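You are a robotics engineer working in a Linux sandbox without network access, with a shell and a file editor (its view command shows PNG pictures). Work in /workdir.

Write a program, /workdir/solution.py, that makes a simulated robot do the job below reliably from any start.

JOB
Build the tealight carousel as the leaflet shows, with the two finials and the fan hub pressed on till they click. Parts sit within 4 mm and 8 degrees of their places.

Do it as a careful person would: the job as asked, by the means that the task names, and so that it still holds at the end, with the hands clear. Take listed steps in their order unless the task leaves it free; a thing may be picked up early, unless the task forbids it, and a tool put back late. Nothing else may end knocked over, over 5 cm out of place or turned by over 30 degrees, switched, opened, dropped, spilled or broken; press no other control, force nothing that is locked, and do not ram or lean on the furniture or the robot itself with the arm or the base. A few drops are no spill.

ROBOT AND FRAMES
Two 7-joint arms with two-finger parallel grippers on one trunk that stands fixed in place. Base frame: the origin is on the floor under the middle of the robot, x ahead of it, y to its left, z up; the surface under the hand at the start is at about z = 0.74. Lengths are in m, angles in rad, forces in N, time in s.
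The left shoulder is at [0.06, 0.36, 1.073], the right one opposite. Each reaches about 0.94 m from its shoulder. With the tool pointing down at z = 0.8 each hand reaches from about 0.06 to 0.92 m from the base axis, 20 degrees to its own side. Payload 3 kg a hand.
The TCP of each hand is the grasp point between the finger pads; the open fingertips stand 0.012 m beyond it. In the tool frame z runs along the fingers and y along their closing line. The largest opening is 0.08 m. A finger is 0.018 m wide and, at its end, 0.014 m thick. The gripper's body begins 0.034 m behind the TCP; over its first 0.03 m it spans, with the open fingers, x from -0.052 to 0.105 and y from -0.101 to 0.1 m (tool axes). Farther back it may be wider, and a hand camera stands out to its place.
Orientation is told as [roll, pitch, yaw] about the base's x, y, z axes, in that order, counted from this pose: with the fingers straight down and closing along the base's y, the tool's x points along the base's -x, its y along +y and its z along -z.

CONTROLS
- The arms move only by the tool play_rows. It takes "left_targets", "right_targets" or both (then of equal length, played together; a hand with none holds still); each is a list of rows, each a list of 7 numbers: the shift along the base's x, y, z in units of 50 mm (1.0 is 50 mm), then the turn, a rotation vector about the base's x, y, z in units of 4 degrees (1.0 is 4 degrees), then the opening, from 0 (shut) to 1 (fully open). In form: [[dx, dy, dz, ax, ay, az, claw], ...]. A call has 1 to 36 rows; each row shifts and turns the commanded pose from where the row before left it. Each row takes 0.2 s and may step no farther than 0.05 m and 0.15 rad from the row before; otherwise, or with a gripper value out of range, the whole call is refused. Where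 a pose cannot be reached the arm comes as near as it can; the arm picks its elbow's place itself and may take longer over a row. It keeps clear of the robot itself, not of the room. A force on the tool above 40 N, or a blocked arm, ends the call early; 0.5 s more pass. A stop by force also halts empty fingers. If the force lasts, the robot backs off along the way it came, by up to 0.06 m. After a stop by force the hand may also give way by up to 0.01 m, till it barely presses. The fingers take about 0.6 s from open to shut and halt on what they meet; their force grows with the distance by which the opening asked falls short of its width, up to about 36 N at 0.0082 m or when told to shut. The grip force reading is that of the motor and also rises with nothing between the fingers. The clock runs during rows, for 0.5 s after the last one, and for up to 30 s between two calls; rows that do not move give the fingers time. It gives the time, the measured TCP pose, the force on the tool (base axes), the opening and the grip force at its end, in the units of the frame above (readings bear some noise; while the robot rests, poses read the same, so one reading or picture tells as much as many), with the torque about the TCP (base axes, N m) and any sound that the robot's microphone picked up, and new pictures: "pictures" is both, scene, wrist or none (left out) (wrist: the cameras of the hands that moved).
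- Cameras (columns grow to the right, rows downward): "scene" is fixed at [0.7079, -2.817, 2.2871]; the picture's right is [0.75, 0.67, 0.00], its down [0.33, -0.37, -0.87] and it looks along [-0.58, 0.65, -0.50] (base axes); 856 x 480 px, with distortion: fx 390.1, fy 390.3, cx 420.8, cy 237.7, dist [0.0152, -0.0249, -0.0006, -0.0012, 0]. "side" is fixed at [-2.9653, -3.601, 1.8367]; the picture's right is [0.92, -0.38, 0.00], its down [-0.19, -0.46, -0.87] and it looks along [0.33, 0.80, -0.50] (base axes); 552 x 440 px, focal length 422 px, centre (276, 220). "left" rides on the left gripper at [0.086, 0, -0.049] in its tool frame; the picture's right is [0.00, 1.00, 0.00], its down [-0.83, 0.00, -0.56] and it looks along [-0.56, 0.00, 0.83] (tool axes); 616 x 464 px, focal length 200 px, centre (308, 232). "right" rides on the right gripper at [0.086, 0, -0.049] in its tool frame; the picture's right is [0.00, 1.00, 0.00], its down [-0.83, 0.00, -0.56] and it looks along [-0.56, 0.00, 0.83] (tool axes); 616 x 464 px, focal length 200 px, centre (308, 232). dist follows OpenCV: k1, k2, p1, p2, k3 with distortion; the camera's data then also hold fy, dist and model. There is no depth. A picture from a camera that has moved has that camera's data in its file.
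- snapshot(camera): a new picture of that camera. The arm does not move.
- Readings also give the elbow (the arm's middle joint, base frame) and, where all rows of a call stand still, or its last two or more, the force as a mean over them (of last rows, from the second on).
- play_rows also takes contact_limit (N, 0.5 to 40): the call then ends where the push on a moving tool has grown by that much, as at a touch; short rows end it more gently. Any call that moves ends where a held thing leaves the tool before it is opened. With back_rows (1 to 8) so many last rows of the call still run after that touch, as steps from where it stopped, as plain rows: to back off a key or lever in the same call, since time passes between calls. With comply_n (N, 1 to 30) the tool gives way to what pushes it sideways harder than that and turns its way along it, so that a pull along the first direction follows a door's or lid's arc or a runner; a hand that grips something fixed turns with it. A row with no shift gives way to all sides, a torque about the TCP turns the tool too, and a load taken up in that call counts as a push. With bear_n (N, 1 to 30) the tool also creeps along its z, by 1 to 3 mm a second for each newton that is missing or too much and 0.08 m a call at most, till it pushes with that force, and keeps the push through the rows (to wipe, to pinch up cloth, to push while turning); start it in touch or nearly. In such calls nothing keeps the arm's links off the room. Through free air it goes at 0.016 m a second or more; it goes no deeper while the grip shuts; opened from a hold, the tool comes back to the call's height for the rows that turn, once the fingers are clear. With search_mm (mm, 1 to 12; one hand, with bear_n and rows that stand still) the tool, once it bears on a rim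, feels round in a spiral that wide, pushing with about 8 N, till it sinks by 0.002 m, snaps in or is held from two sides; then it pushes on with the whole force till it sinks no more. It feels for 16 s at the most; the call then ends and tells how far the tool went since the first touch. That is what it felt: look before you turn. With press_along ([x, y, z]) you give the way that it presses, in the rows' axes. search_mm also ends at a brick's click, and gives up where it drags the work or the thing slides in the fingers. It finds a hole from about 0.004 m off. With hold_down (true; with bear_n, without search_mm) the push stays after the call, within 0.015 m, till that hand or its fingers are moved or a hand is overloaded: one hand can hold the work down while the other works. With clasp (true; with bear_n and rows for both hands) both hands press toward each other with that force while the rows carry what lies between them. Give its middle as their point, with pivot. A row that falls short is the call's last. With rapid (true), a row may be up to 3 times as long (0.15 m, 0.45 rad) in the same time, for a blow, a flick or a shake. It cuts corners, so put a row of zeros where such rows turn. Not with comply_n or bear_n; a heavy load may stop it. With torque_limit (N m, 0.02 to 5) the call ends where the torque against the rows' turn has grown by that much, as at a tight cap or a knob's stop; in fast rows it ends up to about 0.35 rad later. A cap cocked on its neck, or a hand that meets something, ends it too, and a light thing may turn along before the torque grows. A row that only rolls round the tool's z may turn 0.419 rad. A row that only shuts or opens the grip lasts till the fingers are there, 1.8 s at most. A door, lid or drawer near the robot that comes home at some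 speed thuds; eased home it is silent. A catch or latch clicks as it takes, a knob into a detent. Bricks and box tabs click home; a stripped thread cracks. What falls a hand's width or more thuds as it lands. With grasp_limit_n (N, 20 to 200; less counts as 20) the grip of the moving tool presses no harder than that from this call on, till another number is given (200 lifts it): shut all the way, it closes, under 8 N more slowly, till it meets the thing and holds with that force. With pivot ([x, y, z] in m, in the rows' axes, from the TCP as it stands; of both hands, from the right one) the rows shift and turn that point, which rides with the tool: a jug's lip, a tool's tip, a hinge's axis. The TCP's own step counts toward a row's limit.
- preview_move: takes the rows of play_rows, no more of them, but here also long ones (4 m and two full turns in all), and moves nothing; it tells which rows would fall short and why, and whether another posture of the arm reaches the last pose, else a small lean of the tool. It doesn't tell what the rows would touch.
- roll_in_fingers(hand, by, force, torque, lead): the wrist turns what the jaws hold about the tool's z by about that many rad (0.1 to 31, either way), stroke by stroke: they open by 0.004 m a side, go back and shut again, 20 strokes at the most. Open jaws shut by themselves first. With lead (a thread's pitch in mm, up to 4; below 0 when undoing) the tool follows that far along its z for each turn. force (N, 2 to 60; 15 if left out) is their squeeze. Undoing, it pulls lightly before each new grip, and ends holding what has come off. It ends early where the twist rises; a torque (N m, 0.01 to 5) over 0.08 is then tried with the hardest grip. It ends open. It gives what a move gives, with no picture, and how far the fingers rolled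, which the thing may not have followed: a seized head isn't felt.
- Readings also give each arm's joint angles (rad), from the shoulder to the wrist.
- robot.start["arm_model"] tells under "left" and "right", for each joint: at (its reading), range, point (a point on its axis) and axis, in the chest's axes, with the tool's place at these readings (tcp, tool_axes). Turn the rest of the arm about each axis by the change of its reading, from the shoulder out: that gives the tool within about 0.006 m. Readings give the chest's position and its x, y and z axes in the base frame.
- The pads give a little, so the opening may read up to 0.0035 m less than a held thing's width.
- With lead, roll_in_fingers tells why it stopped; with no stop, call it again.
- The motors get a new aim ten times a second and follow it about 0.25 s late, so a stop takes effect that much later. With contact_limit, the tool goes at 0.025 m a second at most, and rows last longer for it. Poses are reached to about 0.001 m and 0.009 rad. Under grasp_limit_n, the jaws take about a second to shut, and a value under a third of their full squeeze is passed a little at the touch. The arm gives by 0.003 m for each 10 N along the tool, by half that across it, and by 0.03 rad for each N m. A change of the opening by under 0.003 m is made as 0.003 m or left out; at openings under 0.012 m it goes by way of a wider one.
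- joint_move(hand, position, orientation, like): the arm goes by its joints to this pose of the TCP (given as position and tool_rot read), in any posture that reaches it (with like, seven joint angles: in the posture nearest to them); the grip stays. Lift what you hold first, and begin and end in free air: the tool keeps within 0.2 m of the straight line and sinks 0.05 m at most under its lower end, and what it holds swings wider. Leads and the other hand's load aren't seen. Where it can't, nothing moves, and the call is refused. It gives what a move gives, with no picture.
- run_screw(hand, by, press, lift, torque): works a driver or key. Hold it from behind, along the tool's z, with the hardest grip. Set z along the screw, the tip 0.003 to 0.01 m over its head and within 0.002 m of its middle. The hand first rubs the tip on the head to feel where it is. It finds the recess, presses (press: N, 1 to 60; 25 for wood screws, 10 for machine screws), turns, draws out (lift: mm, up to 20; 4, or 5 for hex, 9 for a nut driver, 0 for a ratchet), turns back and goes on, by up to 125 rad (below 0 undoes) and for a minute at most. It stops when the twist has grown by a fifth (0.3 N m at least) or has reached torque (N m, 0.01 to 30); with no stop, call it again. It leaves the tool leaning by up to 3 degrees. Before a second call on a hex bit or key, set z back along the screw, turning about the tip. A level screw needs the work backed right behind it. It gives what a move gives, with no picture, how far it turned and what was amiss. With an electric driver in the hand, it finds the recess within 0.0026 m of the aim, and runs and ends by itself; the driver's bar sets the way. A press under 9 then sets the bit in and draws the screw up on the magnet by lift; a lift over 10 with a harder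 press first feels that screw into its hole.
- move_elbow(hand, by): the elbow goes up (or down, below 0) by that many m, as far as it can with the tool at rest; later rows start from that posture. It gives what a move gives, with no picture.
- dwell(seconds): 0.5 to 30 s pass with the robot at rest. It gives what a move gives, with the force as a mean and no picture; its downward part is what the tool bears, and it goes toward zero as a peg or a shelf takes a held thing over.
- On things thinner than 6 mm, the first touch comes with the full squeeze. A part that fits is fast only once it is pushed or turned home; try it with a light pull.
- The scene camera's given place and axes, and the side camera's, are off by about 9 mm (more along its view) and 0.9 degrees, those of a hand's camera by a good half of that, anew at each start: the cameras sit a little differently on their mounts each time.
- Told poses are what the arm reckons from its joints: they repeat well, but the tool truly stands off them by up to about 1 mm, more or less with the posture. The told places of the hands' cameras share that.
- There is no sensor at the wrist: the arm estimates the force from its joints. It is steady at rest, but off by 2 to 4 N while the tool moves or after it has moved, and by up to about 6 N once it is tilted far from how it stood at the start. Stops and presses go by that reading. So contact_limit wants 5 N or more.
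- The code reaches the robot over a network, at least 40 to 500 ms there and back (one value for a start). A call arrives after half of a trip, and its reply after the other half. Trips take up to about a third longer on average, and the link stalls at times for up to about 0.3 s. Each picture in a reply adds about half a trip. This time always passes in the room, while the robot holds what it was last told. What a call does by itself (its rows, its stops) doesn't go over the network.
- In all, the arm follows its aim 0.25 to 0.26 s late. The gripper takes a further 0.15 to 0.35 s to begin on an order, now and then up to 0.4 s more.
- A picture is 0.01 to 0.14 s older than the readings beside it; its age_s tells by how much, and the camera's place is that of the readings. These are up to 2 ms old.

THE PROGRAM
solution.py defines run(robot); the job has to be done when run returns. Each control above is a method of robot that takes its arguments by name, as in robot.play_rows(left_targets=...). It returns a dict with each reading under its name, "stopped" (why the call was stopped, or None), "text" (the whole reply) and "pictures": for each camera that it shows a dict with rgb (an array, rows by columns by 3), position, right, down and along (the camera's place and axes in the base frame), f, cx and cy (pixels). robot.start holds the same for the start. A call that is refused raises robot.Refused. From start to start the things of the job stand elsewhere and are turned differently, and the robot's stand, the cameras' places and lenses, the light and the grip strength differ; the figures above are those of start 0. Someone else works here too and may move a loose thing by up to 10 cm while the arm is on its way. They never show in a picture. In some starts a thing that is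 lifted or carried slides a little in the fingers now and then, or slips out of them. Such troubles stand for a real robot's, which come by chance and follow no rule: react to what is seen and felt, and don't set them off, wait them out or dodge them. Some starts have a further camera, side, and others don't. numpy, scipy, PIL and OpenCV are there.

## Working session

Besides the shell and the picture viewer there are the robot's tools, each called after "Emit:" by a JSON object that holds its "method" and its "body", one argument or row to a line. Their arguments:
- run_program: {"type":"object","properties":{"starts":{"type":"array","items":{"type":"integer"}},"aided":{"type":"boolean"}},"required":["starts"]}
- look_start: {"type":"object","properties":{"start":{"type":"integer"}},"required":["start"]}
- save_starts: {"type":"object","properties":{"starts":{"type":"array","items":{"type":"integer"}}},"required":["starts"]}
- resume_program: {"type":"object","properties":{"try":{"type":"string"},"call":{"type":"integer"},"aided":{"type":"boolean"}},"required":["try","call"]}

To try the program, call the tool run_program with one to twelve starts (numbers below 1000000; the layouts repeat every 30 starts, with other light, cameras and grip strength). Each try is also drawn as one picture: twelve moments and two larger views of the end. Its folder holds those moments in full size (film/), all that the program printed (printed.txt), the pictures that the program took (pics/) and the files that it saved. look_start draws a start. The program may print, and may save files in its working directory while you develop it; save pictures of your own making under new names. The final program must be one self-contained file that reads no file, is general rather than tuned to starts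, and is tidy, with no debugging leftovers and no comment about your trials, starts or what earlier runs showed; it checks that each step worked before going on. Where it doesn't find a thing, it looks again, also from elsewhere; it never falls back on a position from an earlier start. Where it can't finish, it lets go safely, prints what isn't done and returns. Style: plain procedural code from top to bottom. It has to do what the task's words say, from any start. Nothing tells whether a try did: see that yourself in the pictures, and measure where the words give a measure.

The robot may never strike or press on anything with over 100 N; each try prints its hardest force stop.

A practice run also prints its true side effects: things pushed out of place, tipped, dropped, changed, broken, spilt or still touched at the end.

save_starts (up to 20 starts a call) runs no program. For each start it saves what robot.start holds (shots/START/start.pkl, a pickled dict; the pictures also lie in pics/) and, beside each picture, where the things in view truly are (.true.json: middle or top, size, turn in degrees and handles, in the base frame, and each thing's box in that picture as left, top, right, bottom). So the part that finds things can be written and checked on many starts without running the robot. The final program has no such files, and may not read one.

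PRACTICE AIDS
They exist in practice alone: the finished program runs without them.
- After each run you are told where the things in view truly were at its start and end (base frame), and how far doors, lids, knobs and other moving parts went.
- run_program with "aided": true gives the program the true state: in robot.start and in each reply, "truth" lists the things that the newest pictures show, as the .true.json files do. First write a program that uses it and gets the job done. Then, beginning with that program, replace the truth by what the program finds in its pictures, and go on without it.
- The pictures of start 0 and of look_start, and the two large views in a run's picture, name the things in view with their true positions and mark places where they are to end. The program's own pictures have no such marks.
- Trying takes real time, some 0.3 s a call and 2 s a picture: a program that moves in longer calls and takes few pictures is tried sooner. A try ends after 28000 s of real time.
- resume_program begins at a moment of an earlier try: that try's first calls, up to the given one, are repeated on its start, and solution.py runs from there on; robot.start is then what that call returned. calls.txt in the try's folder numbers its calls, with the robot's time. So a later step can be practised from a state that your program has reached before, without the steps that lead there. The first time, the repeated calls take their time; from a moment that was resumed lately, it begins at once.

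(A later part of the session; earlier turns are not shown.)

```bash
cd /workdir && ls && ls v | tail -30 && wc -l src/*.py && cat build.py && cat ed.py
```

```text
__pycache__
ba.py
build.py
cal0_left_cam.pkl
cal0_left_mix.pkl
cal0_left_tool.pkl
cal0_right_cam.pkl
cal0_right_mix.pkl
cal0_right_tool.pkl
cs.py
dev.py
ds.py
ed.py
geo.py
lib0.py
m1.py
m2.py
mont.py
nf.py
notes.txt
ns.sh
nv.py
pics
rc.py
rs.py
runs
rv.py
rz.py
shape.py
shots
slips.py
solution.py
src
start0
sv.py
t1.py
t10.py
t11.py
t12.py
t13.py
t14.py
t15.py
t16.py
t17.py
t18.py
t19.py
t2.py
t20.py
t21.py
t22.py
t23.py
t24.py
t25.py
t26.py
t27.py
t28.py
t29.py
t3.py
t30.py
t31.py
t32.py
t33.py
t34.py
t35.py
t36.py
t37.py
t38.py
t39.py
t4.py
t40.py
t41.py
t42.py
t43.py
t44.py
t45.py
t46.py
t47.py
t48.py
t49.py
t5.py
t50.py
t51.py
t52.py
t6.py
t7.py
t8.py
t9.py
truth.py
v
vw.py
x
b.png
b.txt
c.png
dev_055.py
drops.txt
layouts.pkl
o1
o1.txt
o2
o2.txt
r.png
r0.png
r1.png
r2.png
solution_040.py
solution_056.py
src_018
src_019
src_021
src_037
src_040
src_046
src_054
src_056
src_061
src_before_recovery
t23_0.pkl
t23_1.pkl
t26_0.pkl
t26_1.pkl
   99 src/a_geometry.py
   95 src/b_parts.py
  360 src/c_vision.py
   79 src/d_motion.py
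  197 src/e_room.py
  150 src/e_things.py
  233 src/f_survey.py
  189 src/g_grasp.py
  374 src/h_job.py
 1776 total
#!/usr/bin/env python3
# build.py final | dev [extra files] | resume RUN:CALL[:refind] ... [extra files]
import sys,glob,pickle,base64,os
import numpy as np
text=''.join(open(f).read() for f in sorted(glob.glob('/workdir/src/[a-y]_*.py')))
mode=sys.argv[1]; extra=sys.argv[2:]
if mode=='final':
    text=''.join(l for l in text.splitlines(True) if '#DEV' not in l)
else:
    resumes=[]
    for spec in [e for e in extra if ':' in e]:
        run,call,*refind=spec.split(':'); call=int(call)
        st=pickle.load(open(f'/workdir/runs/{run}/state.pkl','rb'))
        log=pickle.load(open(f'/workdir/runs/{run}/log.pkl','rb'))
        r=log[call-1-st.get('offset',0)]
        k=call-1-st.get('offset',0)
        while 'left_position' not in log[k]: k-=1
        r=log[k]
        key=[float(x) for x in list(r['left_position'])+list(r['right_position'])+[r['time']/1000]]
        resumes.append((call,base64.b64encode(st['checks'][call]).decode(),key,refind))
    extra=[e for e in extra if ':' not in e]
    text+=''.join(open(f).read() for f in extra)+open('/workdir/x/common.py').read()+f'RESUMES = {resumes!r}\n'
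open('/workdir/solution.py','w').write(text.rstrip()+'\n')
def sub(p,a,b):
    p='/workdir/src/'+p; s=open(p).read(); assert a in s,(p,a); open(p,'w').write(s.replace(a,b))
def cut(p,a,b,new):
    p='/workdir/src/'+p; s=open(p).read(); i=s.index(a); j=s.index(b,i) if b else len(s); open(p,'w').write(s[:i]+new+s[j:])
```

```bash
cd /workdir && cp v/solution_056.py solution.py && cat src/h_job.py
```

```text
# ---------------------------------------------------------------- building

# The pins that stand out of the beam and take the parts that click, in those parts' frames.
PINS = {"finial": dict(pieces=[("beech", turned((3.9, 1), (3.9, 7), (3.1, 8)))], holes=[]),
        "hub": dict(pieces=[("brass", turned((2.7, -16), (2.7, 7), (1.9, 8)))], holes=[])}
# The beam and the vanes hide their places, which are therefore looked at from both sides.
SIDE_LOOKS = {"beam": [0.045, -0.045], "vane": [0.075, -0.075]}
SETBACKS = 18


def holding(hand):
    held = ARMS[hand]["held"]
    return held is not None and abs(STATE["reply"][hand + "_width"] + 0.001 - held["width"]) < 0.003


def inspect(hand, view):
    """Measures how the held part lies in the fingers, where it may slide, swing or come square. Tells if it could."""
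    held, tool = ARMS[hand]["held"], view["tool"]
    plumb = tool @ frame(pitch=np.degrees(np.arctan2(-tool[2, 0], -tool[2, 2])))
    skew = np.degrees(held["hold"][1, 2] * np.cross([0, 1, 0], held["hold"][:3, 2]))
    holds = [held["hold"]] + [nudged(np.eye(4), np.r_[0, 0, 0, skew]) @ held["hold"]] * int(norm(skew) > 4)
    starts = [plumb @ frame(slide * MM * UP, pitch=swing) @ inv(plumb) @ tool @ hold
              for hold in holds for slide in (0, 7, 14, -7, -14) for swing in (0, 11, -11, 22, -22)]
    pose, good = best_fit([view], bare(PARTS[held["kind"]]), starts, [0.3, 1, 4, max(norm(skew) / 3, 1), 8, 1], plumb)
    note("inspect", held["kind"], round(good, 2), (step_between(held["hold"], inv(tool) @ pose) / [MM, MM, MM, 1, 1, 1]).round(1))  #DEV
    record("inspect", held, [view], pose, good)  #DEV
    if good > 0.3:
        held.update(hold=inv(tool) @ pose, pose=pose)
    return good > 0.3 and holding(hand)


def let_go(hand):
    """Opens the fingers and takes them up and off the part."""
    held = ARMS[hand]["held"]
    held["pose"] = tool_now(hand) @ held["hold"]
    grip(hand, max(opening_for(held["kind"]), min(STATE["reply"][hand + "_width"] + 0.01, 0.08)))
    ARMS[hand]["held"] = None
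    move(hand, raised(aim_of(hand), 0.035), stride=0.006)


def reach_for(hand, thing, grasp):
    """Looks at a part from close by and lowers the fingers to this pose on it. Tells if they got there."""
    tool = thing["pose"] @ grasp
    views = look_from(hand, tool @ frame([-0.07, 0.02, -0.06])) + look_from(hand, raised(tool, 0.04))
    if not views or not locate(thing, views):
        return False
    tool = thing["pose"] @ grasp
    if not travel(hand, raised(tool, 0.03)) or move(hand, tool, stride=0.005, contact_limit=7)["stopped"]:
        note("pick blocked")  #DEV
        move(hand, raised(aim_of(hand), 0.04), stride=0.01)
        return False
    return True


def take(hand, thing, grasp):
    """Shuts the fingers on a part. Tells if they hold it."""
    kind = thing["kind"]
    ARMS[hand]["opening"] = opening_for(kind)
    if not reach_for(hand, thing, grasp):
        return False
    hold = inv(as_held(kind, grasp))
    hold[[0, 2], 3] += (inv(tool_now(hand)) @ thing["pose"] - inv(grasp))[[0, 2], 3]
    thing.update(hold=hold, width=round(GRIPS[kind][1] * MM, 3), source=thing["pose"])
    ARMS[hand]["held"] = thing
    grip(hand, 0)
    if not holding(hand):
        let_go(hand)
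    return holding(hand)


def pick(hand, thing, grasp):
    """Takes a part out of where it lies. Tells if it is in the hand."""
    if take(hand, thing, grasp):
        move(hand, raised(aim_of(hand), min(entry_of(thing["kind"]), 0.014) + 0.008), stride=0.004)
        if not holding(hand):
            let_go(hand)
    return holding(hand)


def press(hand, force, rows, **options):
    """Pushes the held part down. Tells if it clicked."""
    heard = play(hand, [aim_of(hand)] * rows, bear_n=force, press_along=[0, 0, -1], **options).get("heard", "")
    return "snap" in heard or "click" in heard


def insert(hand, goal):
    """Lowers the held part into its place, presses it home and notes if it clicked. Tells if it went in."""
    thing = ARMS[hand]["held"]
    kind = thing["kind"]
    deep_enough = goal[2, 3] + (0.0055 if kind in PINS else 0.0025)
    clicked = press(hand, 10, 30 if kind == "beam" else 18)
    note("inserted", kind, (tool_now(hand)[:3, 3] - goal[:3, 3]) / MM)  #DEV
    if holding(hand) and not clicked and tool_now(hand)[2, 3] > deep_enough:
        clicked = press(hand, 10, 10, search_mm=3)
        note("felt", (tool_now(hand)[:3, 3] - goal[:3, 3]) / MM)  #DEV
    if not holding(hand) or not clicked and tool_now(hand)[2, 3] > deep_enough:
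        return False
    if kind in PINS:
        thing["clicked"] = clicked or any(press(hand, force, 12) for force in (15, 20, 25, 30, 30))
    return True


def sight_place(kind, host, spot, views):
    """Measures where the held part has to go; None if what it goes on is not there."""
    if kind in PINS:
        beam = known("beam")[0]
        place = host["pose"] @ spot
        place = frame(place[:3, 3] if host is beam else beam["pose"][:3, 3] + 29 * MM * UP, heading(place[:, 0]))
        views = unhidden(views, beam, *known("pillar"), *known("turntable"))
        pose, good = fit(views, PINS[kind], place, [2, 2, 0, 0, 0, 0], (7, 4, 3, 2))
        note("pin", round(good, 2), (pose[:3, 3] - place[:3, 3]) / MM)  #DEV
        record("pin", ARMS[views[-1]["hand"]]["held"], views, pose, good)  #DEV
        if good > 0.4 and apart(pose, place) < 0.004:
            return pose
        return place if in_place(beam, views) else None
    if kind != "beam":
        return host["pose"] @ spot if locate(host, views) else None
    if not all([locate(thing, views) for thing in known("pillar") + known("turntable")]):
        return None
    first, second = (apply(pillar["pose"], 112 * MM * UP) for pillar in known("pillar"))
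    yaw = heading((host["pose"] @ spot)[:, 0])
    note("pins", first, second, "tip", apply(known("turntable")[0]["pose"], 0.13 * UP), norm(first - second))  #DEV
    return frame((first + second) / 2 - 17 * MM * UP, yaw + wrapped(heading(second - first) - yaw, 180))


def put(hand, host, spot):
    """Fits the held part at a spot on its host and lets go of it. Tells if it went in."""
    thing, place, views = ARMS[hand]["held"], host["pose"] @ spot, []
    kind, entry = thing["kind"], entry_of(thing["kind"])
    for aside in SIDE_LOOKS.get(kind, [0.04]):
        if holding(hand):
            views += look_from(hand, raised(place, entry) @ inv(thing["hold"]) @ frame([-0.04, aside, -0.035]))
    for above in (0.03, 0.007):
        if not (holding(hand) and travel(hand, raised(place, entry + above) @ inv(thing["hold"]))):
            return False
        views.append(view_here(hand))
        place = sight_place(kind, host, spot, views) if inspect(hand, views[-1]) else None
        if place is None or lean_of(place @ inv(thing["hold"])) > MOST_LEAN:
            return False
    goal = place @ inv(thing["hold"])
    if kind == "beam":
        tip = apply(known("turntable")[0]["pose"], 0.13 * UP)
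        move(hand, shifted(goal, np.r_[(tip - place[:3, 3])[:2], entry + 0.003]), stride=0.01, still=1)
        move(hand, raised(goal, 0.022), stride=0.003, contact_limit=8)
    else:
        move(hand, raised(goal, entry + 0.003), stride=0.01, still=1)
    note("over", (step_between(goal, tool_now(hand)) / [MM, MM, MM, 1, 1, 1]).round(1))  #DEV
    if not (holding(hand) and insert(hand, goal)):
        move(hand, raised(aim_of(hand), entry + 0.015), stride=0.004)
        return False
    let_go(hand)
    thing.update(host=host, pose=host["pose"] @ spot if kind in ("beam", "pillar") else place)
    return True


def set_down(hand, *places):
    """Lowers the held part till it touches, at the first of these places that the hand gets to, and lets go of it."""
    held = ARMS[hand]["held"]
    for place in places:
        if holding(hand) and travel(hand, raised(place, 0.03) @ inv(held["hold"])):
            inspect(hand, view_here(hand))
            break
    if holding(hand):
        down = (place @ inv(held["hold"]))[2, 3] - aim_of(hand)[2, 3] - 0.002
        move(hand, raised(aim_of(hand), down), stride=0.004, contact_limit=6)
    let_go(hand)


def is_seated(hand, thing):
    """Whether a part that the hand has just fitted is seen in its place, unless it has been felt to go onto its pin."""
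    return thing["kind"] in PINS or thing["host"]["kind"] == STEPS[thing["kind"]][0] and (
        in_place(thing, [view_here(hand)]) or in_place(thing, look_round(middle_of(thing))))


def press_again(thing):
    """Presses a part that sits on its pin but hasn't clicked, in a new hold with the fingertips above its foot."""
    thing["pose"] = raised(thing["pose"], 0.002)
    choice = plan(thing, [dict(cost=0, pose=pose) for pose in alike(thing["kind"], thing["pose"])], 0)
    if choice:
        hand, thing["pose"], grasp, _ = choice
        if take(hand, thing, raised(grasp, max(0.015 - grasp[2, 3], 0))):
            insert(hand, tool_now(hand))
            let_go(hand)


def carry_over(hand, thing, grasp, target):
    """Takes a part to its target. Tells if it then sits in its place on the carousel."""
    host, tool = target["host"], thing["pose"] @ grasp
    if not pick(hand, thing, grasp):
        UNREACHABLE[hand].append(tool)
        return False
    if host is None:
        set_down(hand, target["pose"], thing["source"])
        return False
    spot = inv(host["pose"]) @ target["pose"]
    for _ in range(3):
        if put(hand, host, spot):
            return is_seated(hand, thing)
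        if not holding(hand):
            break
        look_round(known("base")[0]["pose"][:3, 3])
    else:
        UNREACHABLE[hand].append(tool)
    set_down(hand, thing["source"])
    return False


def rolls(thing):
    """Whether a part lies on its round side, so that it would slip from under a finger."""
    return thing["kind"] in ("tree", "pillar", "finial") and tilt(thing["pose"]) > 45


def ways_out(thing):
    """Yields short, clear slides of a part that keep off the table's edge; first those to where it can be grasped."""
    kind, pose, around = thing["kind"], thing["pose"], others(thing)
    lengths, fan, least = ((0.045, 0.08), 15, -0.001) if rolls(thing) else ((0.02, 0.045), 30, 0.001)
    steps = [length * toward(angle) for length in lengths for angle in range(0, 360, fan)]
    steps = [step for step in steps if (step[0] > -0.001 or pose[0, 3] + step[0] > 0.425) and all(
        gap(solid_of(kind), shifted(pose, share * step + 0.003 * UP), around) > least for share in (0.3, 0.6, 1))]
    steps.sort(key=lambda step: abs(pose[0, 3] + step[0] - 0.55) + np.random.uniform(0, 0.015))
    for step in steps:
        thing["pose"] = shifted(pose, step)
        choice = choose(thing, alike(kind, thing["pose"]), free_places(kind) + spare_places(thing, [tilt(pose)]), 0)
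        thing["pose"] = pose
        if choice:
            yield step
    yield from steps


def lowest(points):
    return points[points[:, 2] < points[:, 2].min() + 0.001].mean(axis=0)


def shut_fingers(point, yaws):
    """Poses of the shut fingers with their lowest corner at a point."""
    tools = [frame(point, *angles) @ FINGERS_DOWN for angles in product(yaws, range(-48, 49, 12), range(-24, 25, 12))]
    return np.array([shifted(tool, point - lowest(apply(tool, np.vstack(finger_pieces(0))))) for tool in tools])


def approaches(thing, step):
    """Poses of the shut fingers from which to slide a part by a step: behind it if it rolls, else over its top."""
    points = apply(thing["pose"], solid_of(thing["kind"])["points"])
    if not rolls(thing):
        return shut_fingers(0.003 * UP - lowest(-points), range(0, 360, 15))
    middle, ahead = middle_of(thing), step / norm(step)
    behind = middle - (np.max((middle - points) @ ahead) + 0.02) * ahead
    tools = shut_fingers(lowest(points) + 0.005 * UP, heading(step) + np.arange(0, 360, 90))
    tools[:, :2, 3] = behind[:2] - 0.012 * tools[:, :2, 2]
    return np.vstack([shifted(tools, aside * np.cross(UP, ahead)) for aside in MM * np.arange(-6, 7, 3)])


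def plan_slide(thing):
    """A hand, the pose of its shut fingers at a part and a slide that they can make, if there is any."""
    for step in ways_out(thing):
        tools = approaches(thing, step)
        for hand in sorted(HANDS, key=lambda each: norm(middle_of(thing) - SHOULDERS[each])):
            costs = strains(hand, tools)
            for share in (0.4, 0.8, 1.15):
                costs = [cost + crowding(shifted(tool, share * step), 0, others(thing)) if cost < np.inf else cost
                         for tool, cost in zip(tools, costs)]
            best = easiest(tools, costs, np.inf, 0, STATE["things"])[0]
            if best is not None:
                return hand, tools[best], 1.15 * step
    return None


def slide(thing):
    """Pushes, drags or tips a part that no grasp will take, with the shut fingers."""
    choice = plan_slide(thing)
    if choice is None:
        return
    hand, tool, step = choice
    ARMS[hand]["opening"] = 0
    if reach_for(hand, thing, inv(thing["pose"]) @ tool):
        say("slide", thing["kind"], "at call", len(LOG) + OFFSET[0], step.round(3))  #DEV
        if rolls(thing):
            move(hand, shifted(aim_of(hand), step), stride=0.004, contact_limit=8)
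        else:
            press(hand, 6, 8)
            move(hand, shifted(aim_of(hand), step), stride=0.002, bear_n=6, press_along=[0, 0, -1])
        move(hand, raised(aim_of(hand), 0.04), stride=0.01)


def queue_of(kind):
    """The loose parts of a kind in the order in which they are taken.

    Tealights that stand go before those on their rims and make room for them. Of other parts a fallen one goes first,
    and one that has fallen onto the carousel is cleared away before any more are fitted round it.
    """
    queue = sorted(loose(kind), key=lambda thing: tilt(thing["pose"]) // 10, reverse=kind != "tealight")
    in_the_way = [thing for thing in queue if apart(thing["pose"], known("base")[0]["pose"]) < 0.09]
    return in_the_way if in_the_way and kind != "tealight" else queue


def next_move(kind):
    """The part to take next and the plan for it: to its place if possible, else to where it can be taken anew."""
    for thing in loose(kind):
        unsink(thing)
    for roll, thing in product(ROLLS, queue_of(kind)):
        for targets in destinations(thing):
            choice = plan(thing, targets, roll)
            if choice:
                return thing, choice
    return None, None


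def wanting():
    """The kinds of which not all are in their places, in the leaflet's order."""
    return [kind for kind in STEPS if sum(bool(thing["host"]) for thing in known(kind)) < KIT[kind][0]]


def unclicked(kind):
    return [thing for thing in known(kind) if kind in PINS and thing["host"] and not thing.get("clicked")]


def unblock(kind, again):
    """Finds a part that no grasp will take anew. It slides the part first if it has fallen over or this didn't help."""
    for poses in UNREACHABLE.values():
        poses.clear()
    thing = (queue_of(kind) + known("base"))[0]
    if thing["kind"] == kind:
        if again or tilt(thing["pose"]) > 10:
            slide(thing)
        STATE["things"] = others(thing)
    search(middle_of(thing), [kind])


def fit_all(kind):
    """Fits the parts of a kind. After a setback it finds the part anew and goes on. Tells if all are in place."""
    setbacks, blocked = 0, False
    while kind in wanting() and setbacks < SETBACKS:
        checkpoint(kind)  #DEV
        thing, choice = next_move(kind)
        if choice is None:
            setbacks += 4
            unblock(kind, blocked)
        else:
            hand, thing["pose"], grasp, target = choice
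            if not carry_over(hand, thing, grasp, target):
                setbacks += 1
                say("setback", kind, "at call", len(LOG) + OFFSET[0], "shunt" if target["host"] is None else "")  #DEV
                STATE["things"] = others(thing)
                search(middle_of(thing), [kind])
        blocked = choice is None
    for thing in unclicked(kind):
        press_again(thing)
    return kind not in wanting()


def build():
    """Finds the kit and goes through the leaflet's steps as far as they succeed."""
    if take_stock():
        for kind in STEPS:
            if not fit_all(kind):
                break


def withdraw():
    """Sets down what the hands still hold and takes them clear of the work."""
    for hand in HANDS:
        if ARMS[hand]["held"]:
            set_down(hand, ARMS[hand]["held"]["source"])
        park(hand)


def run(robot):
    STATE.update(robot=robot, reply=robot.start)
    for task in (build, withdraw):
        try:
            task()
        except robot.Refused as refusal:
            print("The robot refused a move:", refusal)
    undone = wanting() + [kind + " (no click was heard)" for kind in PINS if unclicked(kind)]
    print("Not done: " + ", ".join(undone) if undone else "The carousel is built.")
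```

```bash
cd /workdir && cat src/a_geometry.py src/b_parts.py src/c_vision.py
```

```text
"""Builds the tealight carousel in the leaflet's order with the two hand cameras.

Poses are 4 x 4 matrices in the base frame, lengths are in metres and angles in
degrees. The shapes of the parts and of the hand are written in millimetres.
"""
from functools import lru_cache
from itertools import product
from operator import itemgetter

import cv2
import numpy as np
from numpy.linalg import inv, norm
from scipy.optimize import least_squares
from scipy.spatial import ConvexHull
from scipy.spatial.distance import cdist
from scipy.spatial.transform import Rotation

MM = 0.001
HANDS = ("left", "right")
UP = np.array([0.0, 0.0, 1.0])


# ---------------------------------------------------------------- geometry

def frame(position=(0, 0, 0), yaw=0.0, pitch=0.0, roll=0.0):
    pose = np.eye(4)
    pose[:3, :3] = Rotation.from_euler("xyz", [roll, pitch, yaw], degrees=True).as_matrix()
    pose[:3, 3] = position
    return pose


def apply(pose, points):
    return np.asarray(points, float) @ pose[:3, :3].T + pose[:3, 3]


def shifted(pose, by):
    result = pose.copy()
    result[..., :3, 3] += by
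    return result


def raised(pose, by):
    return shifted(pose, by * UP)


def nudged(pose, step):
    """The pose shifted by step[:3] and turned about its own origin by the rotation vector step[3:]."""
    result = pose.copy()
    result[:3, :3] = Rotation.from_rotvec(step[3:], degrees=True).as_matrix() @ pose[:3, :3]
    result[:3, 3] += step[:3]
    return result


def step_between(start, end):
    turn = Rotation.from_matrix(end[:3, :3] @ start[:3, :3].T).as_rotvec(degrees=True)
    return np.r_[end[:3, 3] - start[:3, 3], turn]


def heading(vector):
    return np.degrees(np.arctan2(vector[..., 1], vector[..., 0]))


def toward(angle):
    return np.array([np.cos(np.radians(angle)), np.sin(np.radians(angle)), 0.0])


def wrapped(angle, period=360.0):
    return (angle + period / 2) % period - period / 2


def tilt(pose):
    return np.degrees(np.arccos(np.clip(pose[..., 2, 2], -1, 1)))


def apart(a, b):
    """Horizontal distance between two poses."""
    return norm(a[:2, 3] - b[:2, 3])


def ring(radius, z):
    angle = np.linspace(0, 2 * np.pi, int(24 + radius), endpoint=False)
    return MM * np.c_[radius * np.cos(angle), radius * np.sin(angle), np.full(len(angle), z)]


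def turned(*profile):
    """Corners of a convex turned piece, given as (radius, height) pairs."""
    return np.vstack([ring(radius, z) for radius, z in profile])


def block(xs, ys, zs):
    return MM * np.array([[x, y, z] for x in xs for y in ys for z in zs], float)


def border(half_x, half_y, z):
    """Points round a rectangle."""
    steps = np.linspace(-0.9, 0.9, 7)
    return np.vstack([block(half_x * steps, (-half_y, half_y), [z]), block((-half_x, half_x), half_y * steps, [z])])


# ---------------------------------------------------------------- the parts

# Colours after white balance: log red/green, log blue/green, tolerance, least and most brightness.
COLOURS = {
    "brown": (0.43, -0.43, 0.15, 0, 9), "pine": (0.16, -0.33, 0.12, 0, 9), "beech": (0.25, -0.44, 0.15, 0, 9),
    "red": (1.05, -0.08, 0.45, 0, 9), "green": (-0.62, -0.55, 0.29, 0, 9), "blue": (-0.35, 0.55, 0.37, 0, 9),
    "brass": (0.28, -0.90, 0.42, 0, 9), "wax": (0.055, -0.135, 0.07, 0.35, 9), "metal": (0.0, 0.0, 0.12, 0, 9),
    "paper": (0.035, -0.075, 0.08, 0.55, 9), "grey": (0.0, -0.02, 0.08, 0.15, 0.85),
}
PILLAR_SPOTS = [frame([x * MM, 0, 0]) for x in (-80, 80)]
TEALIGHT_SPOTS = [frame(MM * (75 * toward(angle) - 7 * UP)) for angle in (50, 130, 230, 310)]
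TREE_SPOTS = [frame(MM * (31 * toward(angle) + 14.5 * UP)) for angle in (30, 150, 270)]
VANE_SPOTS = [frame(MM * (21 * toward(angle) + 25.5 * UP), angle) for angle in range(0, 360, 60)]
BLADE = np.vstack([block([x], (-y, y), (-1.1, 1.1)) for x, y in ((25, 5), (47, 16), (85, 21), (93, 15), (96, 0.1))])
BLADE_SPOT = frame([0, 0, 6 * MM], roll=25)
SHEET = frame(pitch=-60)

# Each thing: its convex pieces with their colours (None: mostly hidden, as a peg in its hole), the outlines of its
# holes, and after how many degrees round its upright axis it looks the same (0: always). Flat things also give points
# just inside and outside their face. A finial is so nearly round that it fits fairly well in any attitude, so it gives
# the one tilt at which it lies and needs more support to be sure.
PARTS = {
    "base": dict(
        pieces=[("brown", turned((100, -20), (100, -1.5), (98.5, 0)))], period=180,
        holes=[ring(3.0, -1)] + [apply(spot, ring(5.0, -1)) for spot in PILLAR_SPOTS],
        inside=np.vstack([ring(90, 0)[::4], ring(45, 0)[::8]]), outside=ring(112, -10)[::5]),
    "tray": dict(
        pieces=[("grey", block((-150, 150), (-130, 130), (-18, 0)))], period=180, holes=[],
        inside=border(142, 122, 0), outside=border(162, 142, -9)),
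    "rack": dict(
        pieces=[("grey", block((-150, 150), (-130, 130), (-18, 0))), (None, block((-140, 140), (1, 17), (0, 16)))],
        period=360, holes=[], inside=border(142, 122, 0), outside=border(162, 142, -9)),
    "leaflet": dict(
        pieces=[("paper", apply(SHEET, block((5, 305), (-211, 211), (-2, 0)))),
                (None, np.vstack([block((8, 205), (-211, 211), [0]), block([160], (-211, 211), [255])]))],
        period=360, holes=[],
        inside=apply(SHEET, np.vstack([block([12], range(-200, 201, 25), [0]),
                                       block(range(30, 300, 30), (-204, 204), [0])])),
        outside=np.vstack([block([-8], range(-200, 201, 25), [0]),
                           apply(SHEET, block(range(20, 150, 20), (-222, 222), [0]))])),
    "tealight": dict(
        pieces=[("metal", turned((18.9, 0), (18.9, 15)))], period=0, holes=[],
        faces=[("wax", ring(18.7, 15), 1), ("metal", ring(18.4, 0), -1)], shows="wax", facing=1, spot=ring(4, 0)[::7],
        inside=np.vstack([ring(16, 15)[::3], ring(8, 15)[::8]]), outside=ring(23, 15)[::4]),
    "turntable": dict(
        pieces=[("pine", turned((46.5, 3), (47.6, 4), (47.6, 13.5), (46.5, 14.5))),
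                ("brass", turned((2.7, 14.5), (2.7, 131), (1.9, 132))),
                (None, turned((2.7, -14), (2.7, 3)))],
        holes=[apply(spot, ring(3.5, -1)) for spot in TREE_SPOTS], period=120, peg="brass"),
    "tree": dict(
        pieces=[("green", turned((11.6, 8.7), (11.6, 16.3), (9, 23))),
                ("green", turned((9.5, 23), (9.5, 27), (5.8, 34))),
                ("green", turned((6.6, 34), (0.3, 47.5))),
                ("beech", turned((7.3, 0), (7.3, 8.7))), (None, turned((3.4, -8), (3.4, 0)))],
        holes=[], period=0, peg="beech"),
    "pillar": dict(
        pieces=[("beech", turned((7.4, 19), (8.6, 35), (8.6, 62), (7.8, 74))),
                ("beech", turned((8.7, 0), (8.7, 9.3), (7, 13))),
                ("beech", turned((7, 13), (8.9, 16.5), (7.4, 20))),
                ("beech", turned((7.8, 74), (8.9, 79.5), (7, 83))),
                ("beech", turned((7, 83), (8.8, 87), (8.8, 95))),
                ("beech", turned((3.9, 95), (3.9, 114), (3.1, 115))),
                (None, turned((4.8, -14), (4.8, 0)))],
        holes=[], period=0, peg="beech"),
    "beam": dict(
        pieces=[("brown", np.vstack([block((-93, 93), (-11.9, 11.9), (1.4, 10.6)),
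                                     block((-91.6, 91.6), (-10.5, 10.5), (0, 12))]))],
        holes=[ring(3.5, 10.3)] + [apply(spot, ring(4.4, 10.3)) for spot in PILLAR_SPOTS], period=180),
    "finial": dict(
        pieces=[("blue", turned((7.5, 0), (7.5, 9.6))),
                ("blue", turned((6.4, 9.6), (6.4, 14.3), (4.3, 18.4), (0.3, 21.9)))],
        holes=[], period=0, lies=90, sure=0.78),
    "hub": dict(
        pieces=[("red", turned((28.3, 10), (29.1, 10.8), (29.1, 24.7), (28.3, 25.5))),
                ("red", turned((11, 0), (11.8, 0.8), (11.8, 10)))],
        holes=[apply(spot, block((-4.7, 4.7), (-3.1, 3.1), [-0.6])) for spot in VANE_SPOTS], period=60),
    "vane": dict(
        pieces=[("pine", apply(BLADE_SPOT, BLADE)),
                ("pine", block((-6.1, 35), (-5, 5), (0, 11.7))),
                (None, block((-4.5, 4.5), (-2.8, 2.8), (-10.3, 0)))],
        holes=[], period=360, peg="pine",
        inside=np.vstack([block(range(-3, 50, 8), [0], [6]),
                          apply(BLADE_SPOT, block((52, 70, 88), (-13, 0, 13), [0]))]),
        outside=np.vstack([block((-2, 10, 22), (-15, 15), [6]), block((-15, 104), (-6, 0, 6), [6])])),
}
# A tealight that lies on its face is as grey as the table and shows only by the edge of its bottom.
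UNDERSIDE = dict(PARTS["tealight"], shows="edge", facing=-1, spot=ring(18.9, 0)[::3], inside=ring(18.9, 0)[::2],
                 outside=np.vstack([ring(12, 0), ring(27, 0)])[::4])


def bare(part):
    """The part with its peg in sight."""
    return dict(part, pieces=[(colour or part["peg"], corners) for colour, corners in part["pieces"]])


# ---------------------------------------------------------------- seeing

CAMERA_PLACE = np.array([0.086, 0.0, -0.049])
FINGERS_DOWN = np.diag([-1.0, 1.0, -1.0, 1.0])
FINGER = [block((-9.5, 9.5), (0, 14), (12.7, -5)),
          np.vstack([block((-10, 10), (6, 15), [-5]), block((-11, 11), (13, 27), (-18, -36))])]


def tool_of(reply, hand):
    roll, pitch, yaw = np.degrees(reply[hand + "_tool_rot"])
    return frame(reply[hand + "_position"], yaw, pitch, roll) @ FINGERS_DOWN


def make_view(reply, picture, hand, mount, white):
    axes = Rotation.from_matrix(np.c_[picture["right"], picture["down"], picture["along"]]).as_matrix()
    view = dict(hand=hand, tool=tool_of(reply, hand), opening=reply[hand + "_width"], axes=axes, f=picture["f"],
                centre=np.array([picture["cx"], picture["cy"]]) - 0.5, rgb=np.uint8(picture["rgb"]),
                white=np.float32(white), maps={})
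    return aim_view(view, mount)


def project(view, points):
    local = (points - view["camera"][:3, 3]) @ view["camera"][:3, :3]
    return view["centre"] + view["f"] * local[..., :2] / np.maximum(local[..., 2:], 0.005)


def sample(image, pixels):
    """An 8-bit image's values, from 0 to 1, at pixel positions of any shape; 0 outside it."""
    flat = np.clip(pixels, -9, 9999).reshape(-1, 2).astype(np.float32)
    grid = np.pad(flat, ((0, 512 - len(flat) % 512), (0, 0))).reshape(-1, 512, 2)
    values = cv2.remap(image, grid, None, cv2.INTER_LINEAR) / np.float32(255)
    return values.reshape(-1, *image.shape[2:])[:len(flat)].reshape(pixels.shape[:-1] + image.shape[2:])


def finger_pieces(opening):
    return [(corners + [0, opening / 2, 0]) * [1, side, 1] for corners in FINGER for side in (1, -1)]


def place_camera(view, mount):
    view["camera"] = np.eye(4)
    view["camera"][:3, :3] = view["axes"] @ Rotation.from_rotvec(mount[3:], degrees=True).as_matrix()
    view["camera"][:3, 3] = apply(view["tool"], CAMERA_PLACE + mount[:3])


def masked(view, pieces):
    """The view with these pieces, given by their corners in the room, left out of account."""
    free = view["free"].copy()
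    for corners in pieces:
        hull = cv2.convexHull(np.clip(project(view, corners), -9999, 9999).round().astype(np.int32))
        cv2.fillConvexPoly(free, hull, 0)
        cv2.polylines(free, [hull], True, 0, 2)
    return dict(view, free=free)


def aim_view(view, mount):
    """Corrects the view's camera by its mounting error and masks the hand out of the picture."""
    place_camera(view, mount)
    view["free"] = np.pad(np.full(np.array(view["rgb"].shape[:2]) - 8, 255, np.uint8), 4)
    hand = finger_pieces(view["opening"]) + [block((-21, 21), (-102, 102), (-35, -70))]
    view["free"] = masked(view, [apply(view["tool"], piece) for piece in hand])["free"]
    return view


def likeness(view, colour):
    """An 8-bit image of how well the picture matches a colour."""
    if colour not in view["maps"]:
        soft = cv2.GaussianBlur(view["rgb"] / np.float32(255), (0, 0), 1.0) / view["white"] + 0.04
        light = soft.mean(axis=2)
        if colour == "dark":
            match = 1 / (1 + (light / cv2.GaussianBlur(light, (0, 0), 7) / 0.7) ** 4)
        elif colour == "edge":
            match = 1 - 1 / (1 + (cv2.dilate(np.hypot(*np.gradient(np.log(light))), None) / 0.035) ** 2)
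        else:
            red, blue, tolerance, least, most = COLOURS[colour]
            distance = np.hypot(np.log(soft[..., 0] / soft[..., 1]) - red, np.log(soft[..., 2] / soft[..., 1]) - blue)
            match = np.clip(0.5 + 5 * np.minimum(light - least, most - light), 0, 1) / (1 + (distance / tolerance) ** 4)
        view["maps"][colour] = np.uint8(255 * match + 0.5)
    return view["maps"][colour]


def trace(view, pose, corners):
    """Points along a convex piece's outline in the picture: in the part's frame, as pixels, and their normals."""
    pixels = project(view, apply(pose, corners))
    order = cv2.convexHull(pixels.astype(np.float32), returnPoints=False)[:, 0]
    order = np.r_[order, order[0]]
    sides = np.diff(pixels[order], axis=0)
    lengths = norm(sides, axis=1) + 1e-9
    ends = np.cumsum(lengths)
    along = np.linspace(0, ends[-1], int(np.clip(ends[-1] / 2.5, 10, 160)), endpoint=False) + 1e-6
    side = np.minimum(np.searchsorted(ends, along), len(ends) - 1)
    share = (1 - (ends[side] - along) / lengths[side])[:, None]
    points = corners[order[side]] * (1 - share) + corners[order[side + 1]] * share
    normals = sides[side][:, ::-1] * [1, -1] / lengths[side, None]
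    return points, project(view, apply(pose, points)), normals


def covered(pixels, outline):
    """Which pixels lie within a traced outline."""
    _, rim, normals = outline
    return ((pixels[:, None] - rim) * normals).sum(axis=2).max(axis=1) < 0


def outlines(view, part, pose):
    """The visible outlines of a part as (colour, points, pixels, normals)."""
    traces = [trace(view, pose, corners) for _, corners in part["pieces"]]
    result = []
    for (colour, _), own in zip(part["pieces"], traces):
        keep = np.ones(len(own[0]), bool)
        for other in traces:
            if other is not own:
                keep &= ~covered(own[1] + 0.3 * own[2], other)
        if colour in COLOURS:
            result.append((colour, *(array[keep] for array in own)))
    for colour, corners, side in [("dark", hole, 1) for hole in part["holes"]] + part.get("faces", []):
        sight = view["camera"][:3, 3] - apply(pose, corners.mean(axis=0))
        if side * sight @ pose[:3, 2] > (0.15 if colour == "wax" else 0.45) * norm(sight):
            result.append((colour, *trace(view, pose, corners)))
    return result


def find_edges(view, part, pose, span):
    """Looks up to span pixels across the part's outline for its true edge.

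    Gives one row for each outline point in view: the point (3), its edge's pixel (2), the normal (2) and a weight.
    """
    rows = [np.zeros((0, 8))]
    offsets = np.arange(-span - 2.5, span + 2.6, 0.5)
    for colour, points, pixels, normals in outlines(view, part, pose):
        seen = sample(view["free"], pixels) > 0.99
        if not seen.any():
            continue
        points, pixels, normals = points[seen], pixels[seen], normals[seen]
        across = pixels[:, None] + normals[:, None] * offsets[:, None]
        along = normals[:, None, ::-1] * [0.8, -0.8]
        rgb = sum(sample(view["rgb"], across + side * along) for side in (-1, 0, 1)) / (3 * view["white"])
        match = sample(likeness(view, colour), across) * sample(view["free"], across)
        change = norm(rgb[:, 6:-2] - rgb[:, 2:-6], axis=2)
        strength = change * match[:, :-8] * (1.0 if colour == "metal" else 1.15 - match[:, 8:])
        peaks = (change[:, 1:-1] >= change[:, :-2]) & (change[:, 1:-1] >= change[:, 2:])
        strength = strength[:, 1:-1] * peaks * sample(view["free"], across[:, 9:-1])
        best = np.argmax(strength / (1 + (offsets[5:-5] / span) ** 2), axis=1)
        index = np.arange(len(best))
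        before, at, after = (change[index, best + k] for k in range(3))
        offset = offsets[best + 5] + 0.25 * np.clip((after - before) / (2 * at - before - after + 1e-9), -1, 1)
        contrast = strength[index, best] / (0.2 + 0.8 * np.minimum(rgb[index, best + 5].mean(axis=1), 1))
        weight = np.clip((contrast - 0.02) / 0.06, 0, 1)
        rows.append(np.c_[points, pixels + normals * offset[:, None], normals, weight])
    return np.vstack(rows)


def misfit(view, pose, edges):
    """How many pixels each outline point lies off its edge."""
    return ((project(view, apply(pose, edges[:, :3])) - edges[:, 3:5]) * edges[:, 5:7]).sum(axis=1)


def support(views, pose, edges):
    """The share of the outline in view that lies on an edge of the right colour."""
    good = np.concatenate([rows[:, 7] * (np.abs(misfit(view, pose, rows)) < 1.0) for view, rows in zip(views, edges)])
    return good.sum() / max(len(good), 20)


def robust(errors, scale):
    return np.sign(errors) * scale * np.sqrt(np.log1p((errors / scale) ** 2))


def fit(views, part, pose, play, spans=(6, 3, 2), pivot=None):
    """Moves a part onto its edges in the views. Gives its pose and its support.

    play tells how far it may be off along (mm) and about (degrees) the axes of pivot, by default those of the room.
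    """
    play = np.array(play, float) * [MM, MM, MM, 1, 1, 1]
    free = np.eye(6)[:, play > 0] * play[:, None]
    values = np.zeros(free.shape[1])
    pivot = frame(pose[:3, 3]) if pivot is None else pivot
    offset = inv(pivot) @ pose

    def moved(trial):
        return pivot @ nudged(np.eye(4), free @ trial) @ offset

    def errors(trial):
        now = moved(trial)
        return np.concatenate([rows[:, 7] * robust(misfit(view, now, rows), span / 4)
                               for view, rows in zip(views, edges)] + [trial])

    for span in spans:
        edges = [find_edges(view, part, moved(values), span) for view in views]
        values = least_squares(errors, values, max_nfev=8).x
    return moved(values), support(views, moved(values), edges)


def colour_score(views, colour, points, facing=None):
    """The mean match with a colour over points (... x n x 3) in all views that show them, or their face."""
    total = weight = 0
    for view in views:
        pixels = project(view, points)
        free = sample(view["free"], pixels)
        sight = view["camera"][:3, 3] - points[..., 0, :]
        distance = norm(sight, axis=-1)
        trust = np.minimum(0.3 / distance, 1) ** 2
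        if facing is not None:
            trust = trust * np.clip(((sight * facing).sum(axis=-1) / distance - 0.15) / 0.2, 0, 1)
        total = total + trust * (free * sample(likeness(view, colour), pixels)).sum(axis=-1)
        weight = weight + trust * free.sum(axis=-1)
    return total / (weight + 0.15 * points.shape[-2])


def spin_onto_holes(views, part, pose, least=0.0):
    """The pose turned about its own axis till its holes lie on dark spots, if any show well enough."""
    middles = np.array([hole.mean(axis=0) for hole in part["holes"]])
    yaws = np.arange(-part["period"] / 2 - 2, part["period"] / 2 + 2.1)
    scores = colour_score(views, "dark", np.array([apply(pose @ frame(yaw=yaw), middles) for yaw in yaws]))
    scores = np.convolve(scores, np.full(5, 0.2), "valid") - 0.0004 * np.abs(yaws[2:-2])
    note("   spin", round(scores.max(), 2), yaws[2 + np.argmax(scores)])  #DEV
    return pose @ frame(yaw=yaws[2 + np.argmax(scores)]) if scores.max() > least else pose


def lean_onto_spindle(views, pose):
    """The turntable's pose leaned, within the play of its pin, till its spindle lies on brass."""
    upright = frame(pose[:3, 3], heading(pose[:3, 0]))
    leans = lattice([0, 0, 0], [4, 4, 0], 0.25)
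    points = np.vstack([ring(2.2, z)[::7] for z in range(60, 131, 14)]) @ upright[:3, :3].T
    turns = Rotation.from_rotvec(leans, degrees=True).as_matrix()
    scores = colour_score(views, "brass", pose[:3, 3] + points @ turns.swapaxes(1, 2))
    best = leans[scores >= scores.max() - 0.02].mean(axis=0)
    return nudged(upright, np.r_[0, 0, 0, best]) if scores.max() > 0.3 else pose


def measure(views, part, pose, play, pivot=None):
    """Fits a part to the views from a pose that is nearly right. Gives its pose and its support."""
    if part["holes"] and part["period"] < 180:
        pose = fit(views, dict(part, holes=[]), pose, [*play[:5], 0], (8, 4), pivot)[0]
        pose = spin_onto_holes(views, part, pose, 0.5)
    return fit(views, part, pose, play, (8, 5, 4, 3, 2), pivot)


def along_axis(part, pose):
    axis = toward(0) if part["period"] >= 180 else UP
    return [pose @ frame(by * MM * axis) for by in (0, 8, -8, 16, -16)]


def best_fit(views, part, starts, play, pivot=None):
    """Measures a part from the first of these poses and, if that leaves doubt, from the others too."""
    pose, good = measure(views, part, starts[0], play, pivot)
    rivals = [measure(views, part, start, play, pivot) for start in starts[1:] if good < 0.62]
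    return max([(pose, good)] + [rival for rival in rivals if rival[1] > good + 0.2], key=itemgetter(1))


def solve_mount(views, base):
    """Finds how the camera truly sits on the hand from several views of the base.

    Gives the mounting error, the base's pose and its support.
    """
    scale = np.array([10 * MM] * 3 + [1.0] * 3 + [20 * MM, 20 * MM, 5 * MM, 10.0])
    values = np.zeros(10)

    def arrange(trial):
        trial = trial * scale
        for view in views:
            place_camera(view, trial[:6])
        return nudged(base, np.r_[trial[6:9], 0, 0, trial[9]])

    for span in (28, 10, 4, 3, 2, 2):
        pose = arrange(values)
        for view in views:
            aim_view(view, values[:6] * scale[:6])
        if span == 3:
            spun = spin_onto_holes(views, PARTS["base"], pose)
            base[:3, :3], pose = spun[:3, :3], spun
        part = PARTS["base"] if span <= 3 else dict(PARTS["base"], holes=[])
        edges = [find_edges(view, part, pose, span) for view in views]

        def errors(trial):
            moved = arrange(trial)
            return np.concatenate([rows[:, 7] * robust(misfit(view, moved, rows), span / 4)
                                   for view, rows in zip(views, edges)] + [trial])

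        values = least_squares(errors, values, max_nfev=15).x
    pose = arrange(values)
    return values[:6] * scale[:6], pose, support(views, pose, edges)


def probes(part):
    """The colour by which a part is found, and points within it that must show that colour."""
    colour = part.get("shows", part["pieces"][0][0])
    if "inside" in part:
        return colour, part["inside"]
    own = [corners for each, corners in part["pieces"] if each == colour]
    pick = np.random.default_rng(0)
    return colour, np.vstack([corners.mean(axis=0) + share * pick.permutation(corners - corners.mean(axis=0))[:count]
                              for corners in own for share, count in ((0.9, 24 // len(own)), (0.5, 12 // len(own)))])


def pose_scores(views, part, places, turns):
    """How well the part shows with the middle of its probes at these places and turned by these matrices."""
    colour, inside = probes(part)
    facing = part["facing"] * turns[..., 2] if "facing" in part else None
    offsets = [points - inside.mean(axis=0) for points in (inside, part.get("outside")) if points is not None]
    scores = [colour_score(views, colour, places[..., None, :] + each @ turns.swapaxes(-1, -2), facing)
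              for each in offsets]
    return scores[0] - sum(scores[1:])


def climb(views, part, place, turn, play):
    """Betters a rough pose by trying poses round it."""
    dice = np.random.default_rng(0)
    for size in (1.0, 0.6, 0.35, 0.2):
        steps = np.vstack([np.zeros(6), dice.uniform(-size, size, (150, 6)) * play])
        places = place + MM * steps[:, :3]
        turns = Rotation.from_rotvec(steps[:, 3:], degrees=True).as_matrix() @ turn
        scores = pose_scores(views, part, places, turns)
        best = np.argmax(np.where(scores >= scores.max() - 0.01, -norm(
            places - places[scores >= scores.max() - 0.01].mean(axis=0), axis=1), -np.inf))
        place, turn = places[best], turns[best]
    pose = np.eye(4)
    pose[:3, :3], pose[:3, 3] = turn, place - turn @ probes(part)[1].mean(axis=0)
    return pose, scores[best]


def attitudes(part, tumbled):
    """The ways in which a part may lie, as rotation matrices."""
    yaws = np.arange(0, 360, 20)
    if not tumbled:
        angles = [(0, 0, yaw) for yaw in np.arange(0, part["period"] if part["period"] >= 180 else 1, 10)]
    elif "lies" in part:
        angles = [(0, part["lies"], yaw) for yaw in yaws]
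    elif part["period"] >= 180:
        angles = list(product(range(0, part["period"], 45), (0, 30), yaws))
    else:
        angles = [(0, 0, 0), (180, 0, 0)] + [(0, pitch, yaw) for pitch in range(23, 160, 22) for yaw in yaws]
    return Rotation.from_euler("xyz", angles, degrees=True).as_matrix()


def lattice(centre, reach, step):
    axes = [middle + np.arange(-span, span + 1e-6, step) for middle, span in zip(centre, reach)]
    return np.stack(np.meshgrid(*axes, indexing="ij"), axis=-1).reshape(-1, 3)


def corners_of(thing):
    return [apply(thing["pose"], corners) for _, corners in PARTS[thing["kind"]]["pieces"]]


def middle_of(thing):
    return apply(thing["pose"], probes(PARTS[thing["kind"]])[1].mean(axis=0))


def find_flat(views, kind, places, yaws):
    """The pose of the base, a tray or the leaflet among these places and yaws, and how well it shows there."""
    part = PARTS[kind]
    turns = Rotation.from_euler("z", np.array(yaws, float)[:, None], degrees=True).as_matrix()
    middles = places[:, None] + turns @ part["inside"].mean(axis=0)
    scores = pose_scores(views, part, middles, turns)
    place, turn = np.unravel_index(np.argmax(scores), scores.shape)
    return climb(views, part, middles[place, turn], turns[turn], [10, 10, 0, 0, 0, 4])


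def resting(height):
    """Whether a part whose lowest point is this high lies on the table, on a tray, or on the base or in its recess."""
    return (np.abs(height - STATE["table"]) < 0.0035) | (np.abs(height - STATE["table"] - 0.0175) < 0.0055)
```

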